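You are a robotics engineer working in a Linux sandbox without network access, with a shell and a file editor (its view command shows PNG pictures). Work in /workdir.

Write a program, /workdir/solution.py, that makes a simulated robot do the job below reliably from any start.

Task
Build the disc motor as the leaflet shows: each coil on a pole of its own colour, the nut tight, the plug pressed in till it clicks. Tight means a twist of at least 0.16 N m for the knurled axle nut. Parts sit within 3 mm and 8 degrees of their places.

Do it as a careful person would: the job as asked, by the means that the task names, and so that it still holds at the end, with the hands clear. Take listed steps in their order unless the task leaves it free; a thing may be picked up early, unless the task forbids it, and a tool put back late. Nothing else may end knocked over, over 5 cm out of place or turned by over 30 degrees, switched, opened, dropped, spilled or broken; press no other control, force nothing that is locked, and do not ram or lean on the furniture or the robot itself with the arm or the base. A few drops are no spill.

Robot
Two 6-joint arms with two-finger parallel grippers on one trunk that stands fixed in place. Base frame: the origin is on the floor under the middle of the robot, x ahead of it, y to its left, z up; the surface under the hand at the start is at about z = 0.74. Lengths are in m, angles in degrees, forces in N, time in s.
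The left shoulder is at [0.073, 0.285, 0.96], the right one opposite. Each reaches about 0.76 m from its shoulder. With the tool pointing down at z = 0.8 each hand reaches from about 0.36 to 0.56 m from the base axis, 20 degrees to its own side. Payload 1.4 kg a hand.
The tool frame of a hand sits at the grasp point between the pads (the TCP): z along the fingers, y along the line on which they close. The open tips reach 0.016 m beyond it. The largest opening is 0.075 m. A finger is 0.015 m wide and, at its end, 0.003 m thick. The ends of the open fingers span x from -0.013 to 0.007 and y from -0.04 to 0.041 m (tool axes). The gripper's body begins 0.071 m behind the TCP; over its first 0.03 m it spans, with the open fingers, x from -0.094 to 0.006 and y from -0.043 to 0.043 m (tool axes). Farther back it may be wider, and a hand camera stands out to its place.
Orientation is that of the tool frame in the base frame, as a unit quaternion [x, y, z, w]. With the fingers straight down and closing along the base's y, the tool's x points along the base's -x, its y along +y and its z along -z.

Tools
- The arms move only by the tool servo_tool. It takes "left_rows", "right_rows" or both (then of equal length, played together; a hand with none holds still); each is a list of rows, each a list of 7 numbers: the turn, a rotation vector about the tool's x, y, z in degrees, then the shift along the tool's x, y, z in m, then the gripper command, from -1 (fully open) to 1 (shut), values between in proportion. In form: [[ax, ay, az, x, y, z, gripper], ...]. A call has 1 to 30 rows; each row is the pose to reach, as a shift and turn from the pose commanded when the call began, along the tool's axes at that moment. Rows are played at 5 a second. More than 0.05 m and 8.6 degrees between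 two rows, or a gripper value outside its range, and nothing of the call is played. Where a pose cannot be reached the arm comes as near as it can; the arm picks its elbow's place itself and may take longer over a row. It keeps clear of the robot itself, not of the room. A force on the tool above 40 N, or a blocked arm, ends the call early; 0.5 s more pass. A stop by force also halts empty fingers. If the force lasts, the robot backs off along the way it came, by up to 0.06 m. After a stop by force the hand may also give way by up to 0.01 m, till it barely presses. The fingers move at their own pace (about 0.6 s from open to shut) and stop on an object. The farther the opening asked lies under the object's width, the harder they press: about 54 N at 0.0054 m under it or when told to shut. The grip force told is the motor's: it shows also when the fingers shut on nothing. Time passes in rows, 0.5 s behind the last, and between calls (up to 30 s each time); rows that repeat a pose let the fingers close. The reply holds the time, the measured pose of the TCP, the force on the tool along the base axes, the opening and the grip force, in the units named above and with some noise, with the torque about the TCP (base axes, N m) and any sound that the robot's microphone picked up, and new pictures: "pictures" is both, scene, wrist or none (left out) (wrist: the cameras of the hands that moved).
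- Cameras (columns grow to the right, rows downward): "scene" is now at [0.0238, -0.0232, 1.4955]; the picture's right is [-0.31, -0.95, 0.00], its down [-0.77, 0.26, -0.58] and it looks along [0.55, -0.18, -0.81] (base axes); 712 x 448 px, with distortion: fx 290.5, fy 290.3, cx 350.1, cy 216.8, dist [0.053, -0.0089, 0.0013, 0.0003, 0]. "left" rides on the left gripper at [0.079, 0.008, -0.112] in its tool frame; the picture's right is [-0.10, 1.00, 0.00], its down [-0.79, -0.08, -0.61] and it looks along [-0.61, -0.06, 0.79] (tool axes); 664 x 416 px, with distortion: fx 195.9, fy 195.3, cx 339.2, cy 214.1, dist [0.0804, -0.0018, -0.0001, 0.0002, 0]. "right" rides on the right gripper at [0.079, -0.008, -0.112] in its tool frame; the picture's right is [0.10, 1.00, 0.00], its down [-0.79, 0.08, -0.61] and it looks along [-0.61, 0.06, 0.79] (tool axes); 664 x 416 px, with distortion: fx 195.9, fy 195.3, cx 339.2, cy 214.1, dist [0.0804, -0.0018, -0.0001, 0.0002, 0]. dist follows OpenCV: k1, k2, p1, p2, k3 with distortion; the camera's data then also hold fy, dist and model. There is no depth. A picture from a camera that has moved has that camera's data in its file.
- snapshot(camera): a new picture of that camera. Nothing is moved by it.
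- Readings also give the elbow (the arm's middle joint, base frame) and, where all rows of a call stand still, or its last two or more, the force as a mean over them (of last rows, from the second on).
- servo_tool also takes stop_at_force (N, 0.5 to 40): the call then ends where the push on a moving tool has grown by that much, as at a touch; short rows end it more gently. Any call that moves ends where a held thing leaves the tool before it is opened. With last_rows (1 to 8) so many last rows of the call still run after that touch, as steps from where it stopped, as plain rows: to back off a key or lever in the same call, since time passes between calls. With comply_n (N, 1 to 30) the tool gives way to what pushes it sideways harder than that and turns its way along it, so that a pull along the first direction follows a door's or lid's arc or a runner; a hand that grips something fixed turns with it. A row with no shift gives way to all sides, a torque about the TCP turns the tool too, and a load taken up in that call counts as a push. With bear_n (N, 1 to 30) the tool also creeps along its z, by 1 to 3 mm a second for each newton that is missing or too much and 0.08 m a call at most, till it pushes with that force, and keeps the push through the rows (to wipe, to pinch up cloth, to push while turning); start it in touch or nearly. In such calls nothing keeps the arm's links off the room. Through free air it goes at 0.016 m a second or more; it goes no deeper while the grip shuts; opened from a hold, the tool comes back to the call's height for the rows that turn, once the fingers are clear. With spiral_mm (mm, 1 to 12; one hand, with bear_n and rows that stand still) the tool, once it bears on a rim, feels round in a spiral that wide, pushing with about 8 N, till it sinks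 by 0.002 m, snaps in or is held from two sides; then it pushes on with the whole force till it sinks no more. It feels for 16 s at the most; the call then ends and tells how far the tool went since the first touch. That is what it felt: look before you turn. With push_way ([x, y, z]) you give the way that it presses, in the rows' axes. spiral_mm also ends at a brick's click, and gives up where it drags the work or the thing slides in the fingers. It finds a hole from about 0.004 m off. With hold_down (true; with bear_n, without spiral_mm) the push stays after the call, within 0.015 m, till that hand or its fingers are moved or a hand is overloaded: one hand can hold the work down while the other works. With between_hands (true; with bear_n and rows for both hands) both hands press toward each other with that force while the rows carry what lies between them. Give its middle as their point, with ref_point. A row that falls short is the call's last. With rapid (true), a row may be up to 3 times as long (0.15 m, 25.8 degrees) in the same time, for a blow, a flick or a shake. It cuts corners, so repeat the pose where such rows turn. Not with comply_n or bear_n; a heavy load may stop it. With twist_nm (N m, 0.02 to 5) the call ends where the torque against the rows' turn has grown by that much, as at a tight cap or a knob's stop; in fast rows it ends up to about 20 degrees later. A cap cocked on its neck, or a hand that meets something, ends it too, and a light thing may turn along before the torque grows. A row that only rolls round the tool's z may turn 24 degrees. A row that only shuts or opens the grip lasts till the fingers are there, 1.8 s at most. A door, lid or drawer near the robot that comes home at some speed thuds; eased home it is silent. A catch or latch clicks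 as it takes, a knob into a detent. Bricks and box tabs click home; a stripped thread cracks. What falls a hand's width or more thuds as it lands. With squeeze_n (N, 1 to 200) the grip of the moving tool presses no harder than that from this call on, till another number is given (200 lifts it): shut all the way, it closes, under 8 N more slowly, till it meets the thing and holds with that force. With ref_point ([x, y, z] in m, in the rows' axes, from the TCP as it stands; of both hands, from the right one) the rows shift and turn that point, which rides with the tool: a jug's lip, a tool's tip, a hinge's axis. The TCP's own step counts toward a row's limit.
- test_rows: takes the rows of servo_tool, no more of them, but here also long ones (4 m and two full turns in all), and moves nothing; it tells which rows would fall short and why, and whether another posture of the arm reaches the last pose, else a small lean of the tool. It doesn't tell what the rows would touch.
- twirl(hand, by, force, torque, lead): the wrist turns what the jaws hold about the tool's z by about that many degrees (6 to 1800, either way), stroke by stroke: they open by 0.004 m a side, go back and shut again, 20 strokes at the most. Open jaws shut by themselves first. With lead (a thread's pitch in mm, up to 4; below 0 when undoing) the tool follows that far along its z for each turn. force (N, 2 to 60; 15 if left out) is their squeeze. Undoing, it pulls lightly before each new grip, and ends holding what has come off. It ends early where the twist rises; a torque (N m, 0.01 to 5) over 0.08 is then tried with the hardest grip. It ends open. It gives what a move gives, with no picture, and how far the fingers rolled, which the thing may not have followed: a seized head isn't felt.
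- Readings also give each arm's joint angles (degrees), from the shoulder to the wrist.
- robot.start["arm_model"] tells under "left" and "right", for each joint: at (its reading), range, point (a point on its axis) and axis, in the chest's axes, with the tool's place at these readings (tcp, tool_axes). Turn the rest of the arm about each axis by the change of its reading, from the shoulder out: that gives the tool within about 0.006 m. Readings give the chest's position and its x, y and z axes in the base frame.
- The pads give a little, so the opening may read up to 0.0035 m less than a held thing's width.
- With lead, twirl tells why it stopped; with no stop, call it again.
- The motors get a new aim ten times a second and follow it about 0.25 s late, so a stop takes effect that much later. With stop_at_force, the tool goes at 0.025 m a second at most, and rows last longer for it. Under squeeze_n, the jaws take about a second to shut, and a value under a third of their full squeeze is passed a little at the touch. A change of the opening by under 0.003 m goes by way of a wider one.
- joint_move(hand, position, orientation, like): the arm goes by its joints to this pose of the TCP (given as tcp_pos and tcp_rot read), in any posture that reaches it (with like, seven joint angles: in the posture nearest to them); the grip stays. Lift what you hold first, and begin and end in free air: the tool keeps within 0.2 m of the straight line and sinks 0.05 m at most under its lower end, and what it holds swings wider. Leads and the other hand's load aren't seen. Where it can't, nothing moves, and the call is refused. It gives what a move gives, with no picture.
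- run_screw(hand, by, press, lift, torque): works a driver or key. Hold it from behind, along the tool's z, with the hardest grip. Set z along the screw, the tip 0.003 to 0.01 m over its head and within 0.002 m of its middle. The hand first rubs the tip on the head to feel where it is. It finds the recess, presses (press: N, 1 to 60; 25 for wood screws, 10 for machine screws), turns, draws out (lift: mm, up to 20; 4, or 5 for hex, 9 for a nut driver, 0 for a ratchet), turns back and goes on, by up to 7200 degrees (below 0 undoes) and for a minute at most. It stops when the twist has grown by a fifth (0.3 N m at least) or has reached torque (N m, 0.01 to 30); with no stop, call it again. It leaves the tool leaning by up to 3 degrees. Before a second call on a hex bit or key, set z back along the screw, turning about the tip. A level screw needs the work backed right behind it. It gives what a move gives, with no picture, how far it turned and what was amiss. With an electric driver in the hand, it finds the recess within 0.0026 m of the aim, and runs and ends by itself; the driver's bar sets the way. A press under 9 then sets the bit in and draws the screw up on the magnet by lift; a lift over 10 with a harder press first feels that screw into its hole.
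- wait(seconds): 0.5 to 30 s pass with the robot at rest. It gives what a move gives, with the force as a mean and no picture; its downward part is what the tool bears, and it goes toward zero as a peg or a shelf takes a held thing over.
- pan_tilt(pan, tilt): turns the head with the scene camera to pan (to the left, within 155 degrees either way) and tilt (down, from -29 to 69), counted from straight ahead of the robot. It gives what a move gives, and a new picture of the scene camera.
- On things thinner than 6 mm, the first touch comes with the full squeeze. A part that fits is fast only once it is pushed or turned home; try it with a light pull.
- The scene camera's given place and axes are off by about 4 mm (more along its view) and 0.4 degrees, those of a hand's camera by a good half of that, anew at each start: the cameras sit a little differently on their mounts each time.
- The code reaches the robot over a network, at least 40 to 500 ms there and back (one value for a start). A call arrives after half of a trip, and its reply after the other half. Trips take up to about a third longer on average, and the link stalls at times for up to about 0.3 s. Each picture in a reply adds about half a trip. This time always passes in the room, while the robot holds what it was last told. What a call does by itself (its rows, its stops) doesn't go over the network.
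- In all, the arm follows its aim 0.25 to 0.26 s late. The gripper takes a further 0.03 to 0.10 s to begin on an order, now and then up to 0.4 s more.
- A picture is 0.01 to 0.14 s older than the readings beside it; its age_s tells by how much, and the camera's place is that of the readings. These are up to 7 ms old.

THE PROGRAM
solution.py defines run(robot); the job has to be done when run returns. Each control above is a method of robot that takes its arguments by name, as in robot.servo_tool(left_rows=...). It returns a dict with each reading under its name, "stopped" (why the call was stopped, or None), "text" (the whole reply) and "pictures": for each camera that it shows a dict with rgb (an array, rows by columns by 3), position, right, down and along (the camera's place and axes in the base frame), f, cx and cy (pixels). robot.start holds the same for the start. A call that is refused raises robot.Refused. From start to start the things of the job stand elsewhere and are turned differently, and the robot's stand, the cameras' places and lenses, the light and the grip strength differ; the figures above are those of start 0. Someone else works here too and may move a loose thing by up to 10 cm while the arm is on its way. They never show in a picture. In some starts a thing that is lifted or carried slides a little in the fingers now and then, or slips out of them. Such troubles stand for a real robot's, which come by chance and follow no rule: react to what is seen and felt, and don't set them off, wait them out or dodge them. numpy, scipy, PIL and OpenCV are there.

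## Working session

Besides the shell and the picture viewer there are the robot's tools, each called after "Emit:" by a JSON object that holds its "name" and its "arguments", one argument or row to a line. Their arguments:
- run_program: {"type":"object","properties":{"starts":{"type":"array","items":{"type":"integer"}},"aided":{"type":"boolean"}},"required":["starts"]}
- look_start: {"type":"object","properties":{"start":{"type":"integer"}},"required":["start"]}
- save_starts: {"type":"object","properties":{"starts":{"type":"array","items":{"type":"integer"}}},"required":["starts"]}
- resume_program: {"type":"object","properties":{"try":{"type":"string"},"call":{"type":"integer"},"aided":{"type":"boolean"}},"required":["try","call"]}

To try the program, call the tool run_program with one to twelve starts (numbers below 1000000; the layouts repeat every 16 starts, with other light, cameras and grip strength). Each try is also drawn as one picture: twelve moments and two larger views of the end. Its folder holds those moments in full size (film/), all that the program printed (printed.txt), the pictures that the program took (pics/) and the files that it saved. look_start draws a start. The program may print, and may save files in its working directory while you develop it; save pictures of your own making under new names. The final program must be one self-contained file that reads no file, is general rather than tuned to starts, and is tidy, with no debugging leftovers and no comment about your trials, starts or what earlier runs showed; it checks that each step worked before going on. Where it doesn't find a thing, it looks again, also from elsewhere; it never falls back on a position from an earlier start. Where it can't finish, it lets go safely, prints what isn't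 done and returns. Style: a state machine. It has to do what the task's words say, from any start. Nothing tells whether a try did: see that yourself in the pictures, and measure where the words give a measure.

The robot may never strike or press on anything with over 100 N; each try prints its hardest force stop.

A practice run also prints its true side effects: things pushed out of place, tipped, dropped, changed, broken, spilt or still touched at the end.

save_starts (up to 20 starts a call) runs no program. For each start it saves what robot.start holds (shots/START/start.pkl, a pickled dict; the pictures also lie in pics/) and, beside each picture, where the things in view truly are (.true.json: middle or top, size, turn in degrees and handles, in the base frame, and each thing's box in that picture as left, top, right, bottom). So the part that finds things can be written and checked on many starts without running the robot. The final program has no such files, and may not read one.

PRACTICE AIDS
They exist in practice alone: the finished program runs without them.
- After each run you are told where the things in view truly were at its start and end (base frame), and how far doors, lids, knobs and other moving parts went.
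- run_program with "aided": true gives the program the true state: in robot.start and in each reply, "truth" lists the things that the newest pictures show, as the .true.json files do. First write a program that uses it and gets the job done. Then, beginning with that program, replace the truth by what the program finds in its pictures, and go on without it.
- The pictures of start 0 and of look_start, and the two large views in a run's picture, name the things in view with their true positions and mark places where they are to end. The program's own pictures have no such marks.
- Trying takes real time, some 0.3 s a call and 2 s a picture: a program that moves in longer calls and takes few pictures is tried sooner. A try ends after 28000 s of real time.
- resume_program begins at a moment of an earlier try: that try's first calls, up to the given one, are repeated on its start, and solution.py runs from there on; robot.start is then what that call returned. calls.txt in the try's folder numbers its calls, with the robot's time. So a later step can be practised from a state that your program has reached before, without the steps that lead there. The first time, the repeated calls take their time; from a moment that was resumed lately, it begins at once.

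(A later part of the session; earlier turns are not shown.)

Emit:
{"name": "run_program", "arguments": {
  "starts": [100,101,102,103,104,105,106,107,108,109,110,111]
}}

```text
start 100: the program ran to its end; ended at 1292 s after 551 calls; force stops 0; side effects: none; picture: runs/022_start100/film.png
truly, at the start (base frame, m): motor stator middle [0.56, 0.078, 0.794], turned -106.0 degrees; red bobbin coil middle [0.344, 0.121, 0.752], turned -6.0 degrees; yellow bobbin coil middle [0.488, 0.434, 0.757], turned -148.0 degrees; blue bobbin coil middle [0.659, 0.256, 0.752], turned -14.0 degrees; red bobbin coil middle [0.358, 0.348, 0.752], turned 164.0 degrees; yellow bobbin coil middle [0.688, 0.318, 0.752], turned -24.0 degrees; blue bobbin coil middle [0.374, 0.292, 0.752], turned -66.0 degrees; red bobbin coil middle [0.473, 0.252, 0.762], turned 98.0 degrees; yellow bobbin coil middle [0.4, 0.187, 0.752], turned 135.0 degrees; blue bobbin coil middle [0.597, 0.323, 0.762], turned -148.0 degrees; ball bearing middle [0.41, -0.137, 0.761], turned -112.0 degrees; ball bearing middle [0.47, -0.161, 0.761], turned -112.0 degrees; bearing spacer middle [0.48, -0.348, 0.746], turned -112.0 degrees; rotor disc middle [0.608, -0.238, 0.758], turned -105.0 degrees; brass collar middle [0.353, -0.298, 0.747], turned 16.0 degrees; knurled axle nut middle [0.404, 0.026, 0.748], turned 143.0 degrees
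truly, at the end (base frame, m): motor stator middle [0.56, 0.078, 0.794], turned -106.0 degrees; red bobbin coil middle [0.577, 0.051, 0.773], turned 42.0 degrees; yellow bobbin coil middle [0.523, 0.078, 0.773], turned 106.0 degrees; blue bobbin coil middle [0.546, 0.055, 0.773], turned -31.0 degrees; red bobbin coil middle [0.521, 0.11, 0.773], turned 108.0 degrees; ball bearing middle [0.566, 0.097, 0.816], turned -95.0 degrees; rotor disc middle [0.567, 0.097, 0.807], turned -95.0 degrees; brass collar middle [0.566, 0.097, 0.828], turned 0.0 degrees; knurled axle nut middle [0.566, 0.097, 0.844], turned -165.0 degrees; bridge plug middle [0.538, -0.001, 0.782], turned -106.0 degrees
red coil: the fingers have not closed on it
The motor is built.

start 101: the program ran to its end; ended at 1278 s after 544 calls; force stops 0; side effects: none; picture: runs/022_start101/film.png
truly, at the start (base frame, m): motor stator middle [0.591, -0.126, 0.794], turned -94.0 degrees; red bobbin coil middle [0.412, 0.096, 0.752], turned -150.0 degrees; yellow bobbin coil middle [0.469, 0.067, 0.752], turned 43.0 degrees; blue bobbin coil middle [0.506, 0.262, 0.762], turned 65.0 degrees; red bobbin coil middle [0.397, -0.065, 0.752], turned -108.0 degrees; yellow bobbin coil middle [0.645, 0.064, 0.752], turned 37.0 degrees; blue bobbin coil middle [0.39, 0.007, 0.752], turned -46.0 degrees; red bobbin coil middle [0.61, 0.347, 0.752], turned 97.0 degrees; yellow bobbin coil middle [0.452, 0.001, 0.752], turned -165.0 degrees; blue bobbin coil middle [0.421, 0.186, 0.752], turned -65.0 degrees; ball bearing middle [0.434, -0.288, 0.761], turned -90.0 degrees; ball bearing middle [0.498, -0.288, 0.761], turned -90.0 degrees; bearing spacer middle [0.377, -0.347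, 0.746], turned 92.0 degrees; rotor disc middle [0.657, -0.368, 0.758], turned -170.0 degrees; brass collar middle [0.454, -0.478, 0.747], turned -172.0 degrees; knurled axle nut middle [0.392, -0.125, 0.748], turned -155.0 degrees
truly, at the end (base frame, m): motor stator middle [0.591, -0.126, 0.794], turned -94.0 degrees; red bobbin coil middle [0.613, -0.149, 0.773], turned -164.0 degrees; yellow bobbin coil middle [0.635, -0.125, 0.773], turned 26.0 degrees; blue bobbin coil middle [0.581, -0.152, 0.773], turned 34.0 degrees; red bobbin coil middle [0.618, -0.067, 0.773], turned -134.0 degrees; yellow bobbin coil middle [0.587, -0.059, 0.773], turned 40.0 degrees; red bobbin coil middle [0.545, -0.103, 0.773], turned 79.0 degrees; yellow bobbin coil middle [0.555, -0.135, 0.773], turned -102.0 degrees; blue bobbin coil middle [0.558, -0.074, 0.773], turned -67.0 degrees; ball bearing middle [0.593, -0.106, 0.816], turned -77.0 degrees; rotor disc middle [0.592, -0.107, 0.807], turned -149.0 degrees; brass collar middle [0.593, -0.106, 0.828], turned -125.0 degrees; knurled axle nut middle [0.593, -0.106, 0.844], turned -125.0 degrees; bridge plug middle [0.586, -0.208, 0.782], turned 86.0 degrees
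bearing: it has slipped out of the fingers
The motor is built.

start 102: the program ran to its end; ended at 1137 s after 529 calls; force stops 0; side effects: none; picture: runs/022_start102/film.png
truly, at the start (base frame, m): motor stator middle [0.523, -0.075, 0.794], turned 90.0 degrees; red bobbin coil middle [0.68, 0.305, 0.752], turned 97.0 degrees; yellow bobbin coil middle [0.43, 0.23, 0.762], turned -35.0 degrees; blue bobbin coil middle [0.671, 0.073, 0.752], turned 129.0 degrees; red bobbin coil middle [0.677, 0.164, 0.752], turned 153.0 degrees; yellow bobbin coil middle [0.665, -0.132, 0.752], turned -136.0 degrees; blue bobbin coil middle [0.341, 0.078, 0.752], turned -130.0 degrees; red bobbin coil middle [0.355, 0.144, 0.752], turned -34.0 degrees; yellow bobbin coil middle [0.433, 0.095, 0.752], turned 76.0 degrees; blue bobbin coil middle [0.557, 0.352, 0.757], turned -11.0 degrees; ball bearing middle [0.367, -0.233, 0.761], turned -98.0 degrees; ball bearing middle [0.43, -0.242, 0.761], turned -98.0 degrees; bearing spacer middle [0.314, -0.432, 0.746], turned -61.0 degrees; rotor disc middle [0.671, -0.372, 0.758], turned -161.0 degrees; brass collar middle [0.368, -0.351, 0.757], turned 3.0 degrees; knurled axle nut middle [0.491, -0.328, 0.748], turned 104.0 degrees
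truly, at the end (base frame, m): motor stator middle [0.523, -0.075, 0.794], turned 90.0 degrees; red bobbin coil middle [0.5, -0.135, 0.773], turned 51.0 degrees; yellow bobbin coil middle [0.559, -0.064, 0.773], turned -46.0 degrees; blue bobbin coil middle [0.531, -0.048, 0.773], turned 147.0 degrees; red bobbin coil middle [0.499, -0.054, 0.773], turned 112.0 degrees; yellow bobbin coil middle [0.479, -0.079, 0.773], turned -98.0 degrees; red bobbin coil middle [0.571, -0.095, 0.773], turned -32.0 degrees; yellow bobbin coil middle [0.532, -0.141, 0.773], turned 38.0 degrees; blue bobbin coil middle [0.479, -0.111, 0.773], turned -107.0 degrees; ball bearing middle [0.523, -0.095, 0.794], turned -94.0 degrees; ball bearing middle [0.523, -0.095, 0.816], turned -92.0 degrees; bearing spacer middle [0.523, -0.095, 0.805], turned -12.0 degrees; rotor disc middle [0.524, -0.095, 0.807], turned -132.0 degrees; brass collar middle [0.523, -0.095, 0.828], turned 1.0 degrees; knurled axle nut middle [0.523, -0.095, 0.844], turned 173.0 degrees; bridge plug middle [0.523, 0.007, 0.782], turned 90.0 degrees
red coil: the fingers have not closed on it
The motor is built.

start 103: the program ran to its end; ended at 6750 s after 1481 calls; force stops 0; side effects: none; picture: runs/022_start103/film.png
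truly, at the start (base frame, m): motor stator middle [0.578, 0.0, 0.794], turned 43.0 degrees; red bobbin coil middle [0.405, 0.031, 0.752], turned -59.0 degrees; yellow bobbin coil middle [0.199, 0.056, 0.752], turned 8.0 degrees; blue bobbin coil middle [0.446, 0.202, 0.752], turned 143.0 degrees; red bobbin coil middle [0.426, -0.082, 0.752], turned 173.0 degrees; yellow bobbin coil middle [0.324, 0.015, 0.752], turned -93.0 degrees; blue bobbin coil middle [0.396, 0.432, 0.752], turned -131.0 degrees; red bobbin coil middle [0.369, 0.128, 0.752], turned -172.0 degrees; yellow bobbin coil middle [0.431, 0.097, 0.752], turned 155.0 degrees; blue bobbin coil middle [0.259, 0.296, 0.762], turned -172.0 degrees; ball bearing middle [0.539, -0.24, 0.761], turned -44.0 degrees; ball bearing middle [0.583, -0.194, 0.761], turned -44.0 degrees; bearing spacer middle [0.457, -0.144, 0.746], turned -113.0 degrees; rotor disc middle [0.793, -0.152, 0.758], turned 126.0 degrees; brass collar middle [0.673, -0.252, 0.759], turned 20.0 degrees; knurled axle nut middle [0.516, -0.16, 0.748], turned 134.0 degrees
truly, at the end (base frame, m): motor stator middle [0.628, -0.018, 0.794], turned 44.0 degrees; red bobbin coil middle [0.568, -0.044, 0.773], turned 173.0 degrees; yellow bobbin coil middle [0.586, -0.07, 0.773], turned -80.0 degrees; blue bobbin coil middle [0.572, -0.011, 0.773], turned 166.0 degrees; rotor disc middle [0.614, -0.032, 0.807], turned 120.0 degrees; knurled axle nut middle [0.614, -0.032, 0.844], turned 166.0 degrees; bridge plug middle [0.739, -0.346, 0.755], turned 0.0 degrees
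collar: the fingers have not closed on it
plug: too many searches
plug: too many looks
plug: too many searches
plug: too many looks
plug: too many searches
plug: too many searches
plug: too many looks
plug: too many looks
plug: too many searches
Not done: plug

start 104: the program ran to its end; ended at 1184 s after 563 calls; force stops 0; side effects: none; picture: runs/022_start104/film.png
truly, at the start (base frame, m): motor stator middle [0.567, -0.03, 0.794], turned 51.0 degrees; red bobbin coil middle [0.333, 0.0, 0.752], turned 35.0 degrees; yellow bobbin coil middle [0.405, 0.056, 0.752], turned -132.0 degrees; blue bobbin coil middle [0.459, 0.321, 0.752], turned 60.0 degrees; red bobbin coil middle [0.474, 0.063, 0.752], turned 26.0 degrees; yellow bobbin coil middle [0.498, 0.203, 0.752], turned 26.0 degrees; blue bobbin coil middle [0.266, 0.263, 0.753], turned 45.0 degrees; red bobbin coil middle [0.377, -0.046, 0.752], turned 165.0 degrees; yellow bobbin coil middle [0.408, 0.374, 0.752], turned -46.0 degrees; blue bobbin coil middle [0.46, -0.162, 0.752], turned 159.0 degrees; ball bearing middle [0.565, -0.268, 0.761], turned -45.0 degrees; ball bearing middle [0.611, -0.223, 0.761], turned -45.0 degrees; bearing spacer middle [0.395, -0.162, 0.746], turned 143.0 degrees; rotor disc middle [0.787, -0.143, 0.758], turned 41.0 degrees; brass collar middle [0.633, -0.299, 0.757], turned -90.0 degrees; knurled axle nut middle [0.528, -0.206, 0.748], turned 174.0 degrees
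truly, at the end (base frame, m): motor stator middle [0.567, -0.03, 0.794], turned 51.0 degrees; blue bobbin coil middle [0.59, -0.014, 0.773], turned 27.0 degrees; red bobbin coil middle [0.51, -0.062, 0.773], turned -2.0 degrees; blue bobbin coil middle [0.51, -0.03, 0.773], turned 10.0 degrees; red bobbin coil middle [0.562, 0.001, 0.773], turned -165.0 degrees; yellow bobbin coil middle [0.53, -0.005, 0.773], turned -43.0 degrees; rotor disc middle [0.556, -0.046, 0.807], turned 61.0 degrees; brass collar middle [0.555, -0.045, 0.828], turned -82.0 degrees; knurled axle nut middle [0.555, -0.045, 0.844], turned -130.0 degrees; bridge plug middle [0.619, 0.034, 0.781], turned 51.0 degrees
The motor is built.

start 105: the program ran to its end; ended at 1090 s after 523 calls; force stops 0; side effects: none; picture: runs/022_start105/film.png
truly, at the start (base frame, m): motor stator middle [0.569, -0.048, 0.794], turned 100.0 degrees; red bobbin coil middle [0.374, 0.173, 0.752], turned 40.0 degrees; yellow bobbin coil middle [0.411, 0.229, 0.753], turned 87.0 degrees; blue bobbin coil middle [0.337, -0.005, 0.752], turned 2.0 degrees; red bobbin coil middle [0.422, -0.011, 0.752], turned 138.0 degrees; yellow bobbin coil middle [0.431, 0.082, 0.752], turned 132.0 degrees; blue bobbin coil middle [0.361, 0.106, 0.752], turned 68.0 degrees; red bobbin coil middle [0.688, 0.178, 0.752], turned 8.0 degrees; yellow bobbin coil middle [0.644, 0.374, 0.752], turned 16.0 degrees; blue bobbin coil middle [0.548, 0.387, 0.752], turned 62.0 degrees; ball bearing middle [0.384, -0.247, 0.761], turned -91.0 degrees; ball bearing middle [0.447, -0.249, 0.761], turned -91.0 degrees; bearing spacer middle [0.427, -0.465, 0.746], turned 78.0 degrees; rotor disc middle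 [0.597, -0.371, 0.758], turned 14.0 degrees; brass collar middle [0.393, -0.117, 0.747], turned -31.0 degrees; knurled axle nut middle [0.341, -0.06, 0.748], turned 172.0 degrees
truly, at the end (base frame, m): motor stator middle [0.569, -0.048, 0.794], turned 100.0 degrees; yellow bobbin coil middle [0.526, -0.06, 0.773], turned 98.0 degrees; blue bobbin coil middle [0.573, -0.021, 0.773], turned 37.0 degrees; red bobbin coil middle [0.542, -0.032, 0.773], turned -21.0 degrees; blue bobbin coil middle [0.532, -0.091, 0.773], turned -18.0 degrees; rotor disc middle [0.573, -0.068, 0.807], turned 40.0 degrees; brass collar middle [0.572, -0.068, 0.828], turned -44.0 degrees; knurled axle nut middle [0.573, -0.068, 0.844], turned -164.0 degrees; bridge plug middle [0.556, 0.033, 0.782], turned -80.0 degrees
The motor is built.

start 106: the program ran to its end; ended at 1415 s after 615 calls; force stops 0; side effects: none; picture: runs/022_start106/film.png
truly, at the start (base frame, m): motor stator middle [0.543, -0.012, 0.794], turned -84.0 degrees; red bobbin coil middle [0.325, 0.134, 0.752], turned -46.0 degrees; yellow bobbin coil middle [0.454, 0.193, 0.752], turned 69.0 degrees; blue bobbin coil middle [0.361, 0.337, 0.752], turned -6.0 degrees; red bobbin coil middle [0.334, -0.091, 0.752], turned 113.0 degrees; yellow bobbin coil middle [0.396, 0.267, 0.752], turned 157.0 degrees; blue bobbin coil middle [0.496, 0.397, 0.762], turned 10.0 degrees; red bobbin coil middle [0.382, 0.148, 0.752], turned -139.0 degrees; yellow bobbin coil middle [0.345, 0.07, 0.752], turned -119.0 degrees; blue bobbin coil middle [0.301, -0.033, 0.752], turned -44.0 degrees; ball bearing middle [0.3, -0.219, 0.761], turned -83.0 degrees; ball bearing middle [0.363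, -0.211, 0.761], turned -83.0 degrees; bearing spacer middle [0.383, -0.075, 0.746], turned -125.0 degrees; rotor disc middle [0.561, -0.234, 0.758], turned -46.0 degrees; brass collar middle [0.291, -0.286, 0.76], turned 103.0 degrees; knurled axle nut middle [0.477, -0.355, 0.748], turned 100.0 degrees
truly, at the end (base frame, m): motor stator middle [0.543, -0.012, 0.794], turned -84.0 degrees; red bobbin coil middle [0.494, 0.002, 0.773], turned 94.0 degrees; yellow bobbin coil middle [0.509, -0.026, 0.773], turned 93.0 degrees; blue bobbin coil middle [0.502, 0.034, 0.773], turned -52.0 degrees; rotor disc middle [0.54, 0.008, 0.807], turned -21.0 degrees; brass collar middle [0.541, 0.007, 0.828], turned 149.0 degrees; knurled axle nut middle [0.541, 0.008, 0.844], turned 164.0 degrees; bridge plug middle [0.553, -0.094, 0.782], turned 97.0 degrees
nut: it is not on its seat
nut: the fingers have not closed on it
The motor is built.

start 107: the program ran to its end; ended at 1189 s after 511 calls; force stops 0; side effects: none; picture: runs/022_start107/film.png
truly, at the start (base frame, m): motor stator middle [0.503, -0.215, 0.794], turned -31.0 degrees; red bobbin coil middle [0.511, 0.06, 0.762], turned 135.0 degrees; yellow bobbin coil middle [0.349, 0.089, 0.752], turned -89.0 degrees; blue bobbin coil middle [0.318, -0.025, 0.752], turned 93.0 degrees; red bobbin coil middle [0.336, -0.105, 0.752], turned 171.0 degrees; yellow bobbin coil middle [0.456, 0.168, 0.762], turned 131.0 degrees; blue bobbin coil middle [0.525, 0.223, 0.752], turned 176.0 degrees; red bobbin coil middle [0.283, -0.07, 0.752], turned 176.0 degrees; yellow bobbin coil middle [0.511, -0.042, 0.752], turned 154.0 degrees; blue bobbin coil middle [0.616, 0.095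, 0.752], turned 13.0 degrees; ball bearing middle [0.318, -0.46, 0.761], turned -76.0 degrees; ball bearing middle [0.381, -0.445, 0.761], turned -76.0 degrees; bearing spacer middle [0.32, -0.238, 0.746], turned -131.0 degrees; rotor disc middle [0.543, -0.47, 0.758], turned 166.0 degrees; brass collar middle [0.402, -0.611, 0.747], turned -147.0 degrees; knurled axle nut middle [0.268, -0.235, 0.748], turned 154.0 degrees
truly, at the end (base frame, m): motor stator middle [0.503, -0.215, 0.794], turned -31.0 degrees; red bobbin coil middle [0.464, -0.164, 0.773], turned 100.0 degrees; yellow bobbin coil middle [0.442, -0.188, 0.773], turned -78.0 degrees; red bobbin coil middle [0.461, -0.245, 0.773], turned 138.0 degrees; yellow bobbin coil middle [0.523, -0.176, 0.773], turned 95.0 degrees; blue bobbin coil middle [0.441, -0.219, 0.773], turned 117.0 degrees; red bobbin coil middle [0.533, -0.206, 0.773], turned 149.0 degrees; yellow bobbin coil middle [0.493, -0.252, 0.773], turned 124.0 degrees; blue bobbin coil middle [0.495, -0.158, 0.773], turned -5.0 degrees; ball bearing middle [0.486, -0.205, 0.794], turned -61.0 degrees; ball bearing middle [0.486, -0.205, 0.816], turned -40.0 degrees; bearing spacer middle [0.486, -0.205, 0.805], turned -137.0 degrees; rotor disc middle [0.485, -0.205, 0.807], turned -161.0 degrees; brass collar middle [0.486, -0.205, 0.828], turned -64.0 degrees; knurled axle nut middle [0.486, -0.205, 0.844], turned 149.0 degrees; bridge plug middle [0.573, -0.258, 0.782], turned 149.0 degrees
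The motor is built.

start 108: the program ran to its end; ended at 1156 s after 541 calls; force stops 0; side effects: none; picture: runs/022_start108/film.png
truly, at the start (base frame, m): motor stator middle [0.555, -0.045, 0.794], turned -90.0 degrees; red bobbin coil middle [0.34, 0.184, 0.752], turned -84.0 degrees; yellow bobbin coil middle [0.334, 0.048, 0.752], turned 133.0 degrees; blue bobbin coil middle [0.395, 0.21, 0.752], turned 124.0 degrees; red bobbin coil middle [0.65, 0.124, 0.752], turned -163.0 degrees; yellow bobbin coil middle [0.595, 0.272, 0.762], turned 156.0 degrees; blue bobbin coil middle [0.409, 0.012, 0.752], turned -174.0 degrees; red bobbin coil middle [0.434, 0.064, 0.752], turned 92.0 degrees; yellow bobbin coil middle [0.707, 0.204, 0.752], turned -141.0 degrees; blue bobbin coil middle [0.496, 0.153, 0.762], turned 167.0 degrees; ball bearing middle [0.381, -0.255, 0.761], turned -88.0 degrees; ball bearing middle [0.445, -0.253, 0.761], turned -88.0 degrees; bearing spacer middle [0.495, -0.179, 0.746], turned -43.0 degrees; rotor disc middle [0.603, -0.348, 0.758], turned 169.0 degrees; brass collar middle [0.376, -0.401, 0.757], turned 128.0 degrees; knurled axle nut middle [0.381, -0.147, 0.748], turned 110.0 degrees
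truly, at the end (base frame, m): motor stator middle [0.6, -0.056, 0.794], turned -89.0 degrees; red bobbin coil middle [0.553, -0.037, 0.773], turned -116.0 degrees; yellow bobbin coil middle [0.644, -0.052, 0.773], turned 133.0 degrees; blue bobbin coil middle [0.644, -0.019, 0.773], turned 94.0 degrees; red bobbin coil middle [0.623, 0.005, 0.773], turned -141.0 degrees; yellow bobbin coil middle [0.591, 0.01, 0.773], turned 171.0 degrees; blue bobbin coil middle [0.592, -0.082, 0.773], turned 132.0 degrees; red bobbin coil middle [0.624, -0.076, 0.773], turned 63.0 degrees; yellow bobbin coil middle [0.564, -0.067, 0.773], turned 179.0 degrees; blue bobbin coil middle [0.563, -0.006, 0.773], turned 180.0 degrees; ball bearing middle [0.6, -0.036, 0.816], turned -72.0 degrees; bearing spacer middle [0.6, -0.036, 0.805], turned -27.0 degrees; rotor disc middle [0.599, -0.037, 0.807], turned -160.0 degrees; brass collar middle [0.6, -0.036, 0.828], turned 119.0 degrees; knurled axle nut middle [0.6, -0.036, 0.844], turned 150.0 degrees; bridge plug middle [0.602, -0.138, 0.782], turned -89.0 degrees
The motor is built.

start 109: the program ran to its end; ended at 1319 s after 571 calls; force stops 0; side effects: none; picture: runs/022_start109/film.png
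truly, at the start (base frame, m): motor stator middle [0.547, -0.036, 0.794], turned -95.0 degrees; red bobbin coil middle [0.366, -0.051, 0.752], turned -113.0 degrees; blue bobbin coil middle [0.709, -0.022, 0.752], turned 8.0 degrees; red bobbin coil middle [0.338, 0.062, 0.752], turned 107.0 degrees; yellow bobbin coil middle [0.366, 0.148, 0.752], turned -36.0 degrees; blue bobbin coil middle [0.383, 0.3, 0.752], turned -19.0 degrees; red bobbin coil middle [0.474, 0.127, 0.752], turned 168.0 degrees; yellow bobbin coil middle [0.697, 0.179, 0.752], turned -46.0 degrees; blue bobbin coil middle [0.396, 0.08, 0.752], turned 161.0 degrees; ball bearing middle [0.365, -0.248, 0.761], turned -99.0 degrees; ball bearing middle [0.428, -0.258, 0.761], turned -99.0 degrees; bearing spacer middle [0.329, -0.19, 0.746], turned -156.0 degrees; rotor disc middle [0.668, -0.356, 0.758], turned 7.0 degrees; brass collar middle [0.309, -0.021, 0.747], turned -102.0 degrees; knurled axle nut middle [0.486, -0.303, 0.748], turned -91.0 degrees; bridge plug middle [0.335, -0.446, 0.755], turned 68.0 degrees
truly, at the end (base frame, m): motor stator middle [0.547, -0.036, 0.794], turned -95.0 degrees; yellow bobbin coil middle [0.545, 0.03, 0.773], turned 130.0 degrees; blue bobbin coil middle [0.517, 0.017, 0.773], turned 25.0 degrees; red bobbin coil middle [0.502, -0.012, 0.773], turned 145.0 degrees; yellow bobbin coil middle [0.51, -0.042, 0.773], turned -98.0 degrees; ball bearing middle [0.549, -0.017, 0.816], turned -78.0 degrees; rotor disc middle [0.55, -0.016, 0.807], turned 22.0 degrees; brass collar middle [0.549, -0.016, 0.828], turned -77.0 degrees; knurled axle nut middle [0.549, -0.016, 0.844], turned -15.0 degrees; bridge plug middle [0.54, -0.118, 0.782],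 turned 84.0 degrees
The motor is built.

start 110: the program ran to its end; ended at 1196 s after 567 calls; force stops 0; side effects: none; picture: runs/022_start110/film.png
truly, at the start (base frame, m): motor stator middle [0.574, -0.052, 0.794], turned 60.0 degrees; red bobbin coil middle [0.349, 0.062, 0.752], turned 72.0 degrees; yellow bobbin coil middle [0.495, 0.152, 0.762], turned 101.0 degrees; blue bobbin coil middle [0.466, 0.366, 0.752], turned 1.0 degrees; red bobbin coil middle [0.396, -0.098, 0.752], turned 176.0 degrees; yellow bobbin coil middle [0.329, 0.121, 0.752], turned 22.0 degrees; blue bobbin coil middle [0.662, 0.223, 0.752], turned 135.0 degrees; red bobbin coil middle [0.658, 0.134, 0.752], turned -38.0 degrees; yellow bobbin coil middle [0.385, 0.241, 0.752], turned 118.0 degrees; blue bobbin coil middle [0.365, 0.181, 0.752], turned 73.0 degrees; ball bearing middle [0.399, -0.231, 0.761], turned -95.0 degrees; ball bearing middle [0.462, -0.237, 0.761], turned -95.0 degrees; bearing spacer middle [0.301, -0.28, 0.746], turned 114.0 degrees; rotor disc middle [0.609, -0.297, 0.758], turned -74.0 degrees; brass collar middle [0.302, -0.076, 0.747], turned -86.0 degrees; knurled axle nut middle [0.547, -0.412, 0.748], turned -51.0 degrees
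truly, at the end (base frame, m): motor stator middle [0.574, -0.052, 0.794], turned 60.0 degrees; yellow bobbin coil middle [0.534, -0.034, 0.773], turned 86.0 degrees; blue bobbin coil middle [0.518, -0.061, 0.773], turned -92.0 degrees; red bobbin coil middle [0.564, -0.022, 0.773], turned 165.0 degrees; blue bobbin coil middle [0.594, -0.033, 0.773], turned 114.0 degrees; red bobbin coil middle [0.523, -0.092, 0.773], turned -61.0 degrees; rotor disc middle [0.564, -0.07, 0.807], turned -53.0 degrees; brass collar middle [0.564, -0.069, 0.828], turned -112.0 degrees; knurled axle nut middle [0.564, -0.069, 0.844], turned 27.0 degrees; bridge plug middle [0.615, 0.019, 0.782], turned -119.0 degrees
red coil: it has slipped out of the fingers
spacer: the fingers have not closed on it
The motor is built.

start 111: the program ran to its end; ended at 1064 s after 513 calls; force stops 0; side effects: none; picture: runs/022_start111/film.png
truly, at the start (base frame, m): motor stator middle [0.586, 0.174, 0.794], turned 178.0 degrees; red bobbin coil middle [0.348, 0.318, 0.752], turned -28.0 degrees; yellow bobbin coil middle [0.674, 0.379, 0.752], turned 161.0 degrees; blue bobbin coil middle [0.358, 0.26, 0.752], turned 114.0 degrees; red bobbin coil middle [0.456, 0.618, 0.752], turned 38.0 degrees; yellow bobbin coil middle [0.34, 0.425, 0.752], turned 114.0 degrees; blue bobbin coil middle [0.436, 0.251, 0.752], turned 3.0 degrees; red bobbin coil middle [0.525, 0.542, 0.753], turned -175.0 degrees; yellow bobbin coil middle [0.653, 0.47, 0.752], turned -16.0 degrees; blue bobbin coil middle [0.417, 0.082, 0.752], turned -175.0 degrees; ball bearing middle [0.394, 0.013, 0.761], turned -94.0 degrees; ball bearing middle [0.458, 0.009, 0.761], turned -94.0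 degrees; bearing spacer middle [0.324, -0.122, 0.746], turned -38.0 degrees; rotor disc middle [0.653, -0.189, 0.758], turned -88.0 degrees; brass collar middle [0.337, -0.254, 0.747], turned -88.0 degrees; knurled axle nut middle [0.433, -0.242, 0.748], turned -152.0 degrees
truly, at the end (base frame, m): motor stator middle [0.586, 0.174, 0.794], turned 178.0 degrees; red bobbin coil middle [0.565, 0.151, 0.773], turned -69.0 degrees; yellow bobbin coil middle [0.589, 0.129, 0.773], turned 131.0 degrees; blue bobbin coil middle [0.561, 0.183, 0.773], turned 105.0 degrees; yellow bobbin coil middle [0.577, 0.21, 0.773], turned 3.0 degrees; rotor disc middle [0.606, 0.173, 0.807], turned -52.0 degrees; brass collar middle [0.606, 0.173, 0.828], turned -39.0 degrees; knurled axle nut middle [0.606, 0.173, 0.844], turned -80.0 degrees; bridge plug middle [0.504, 0.176, 0.782], turned 177.0 degrees
The motor is built.
```

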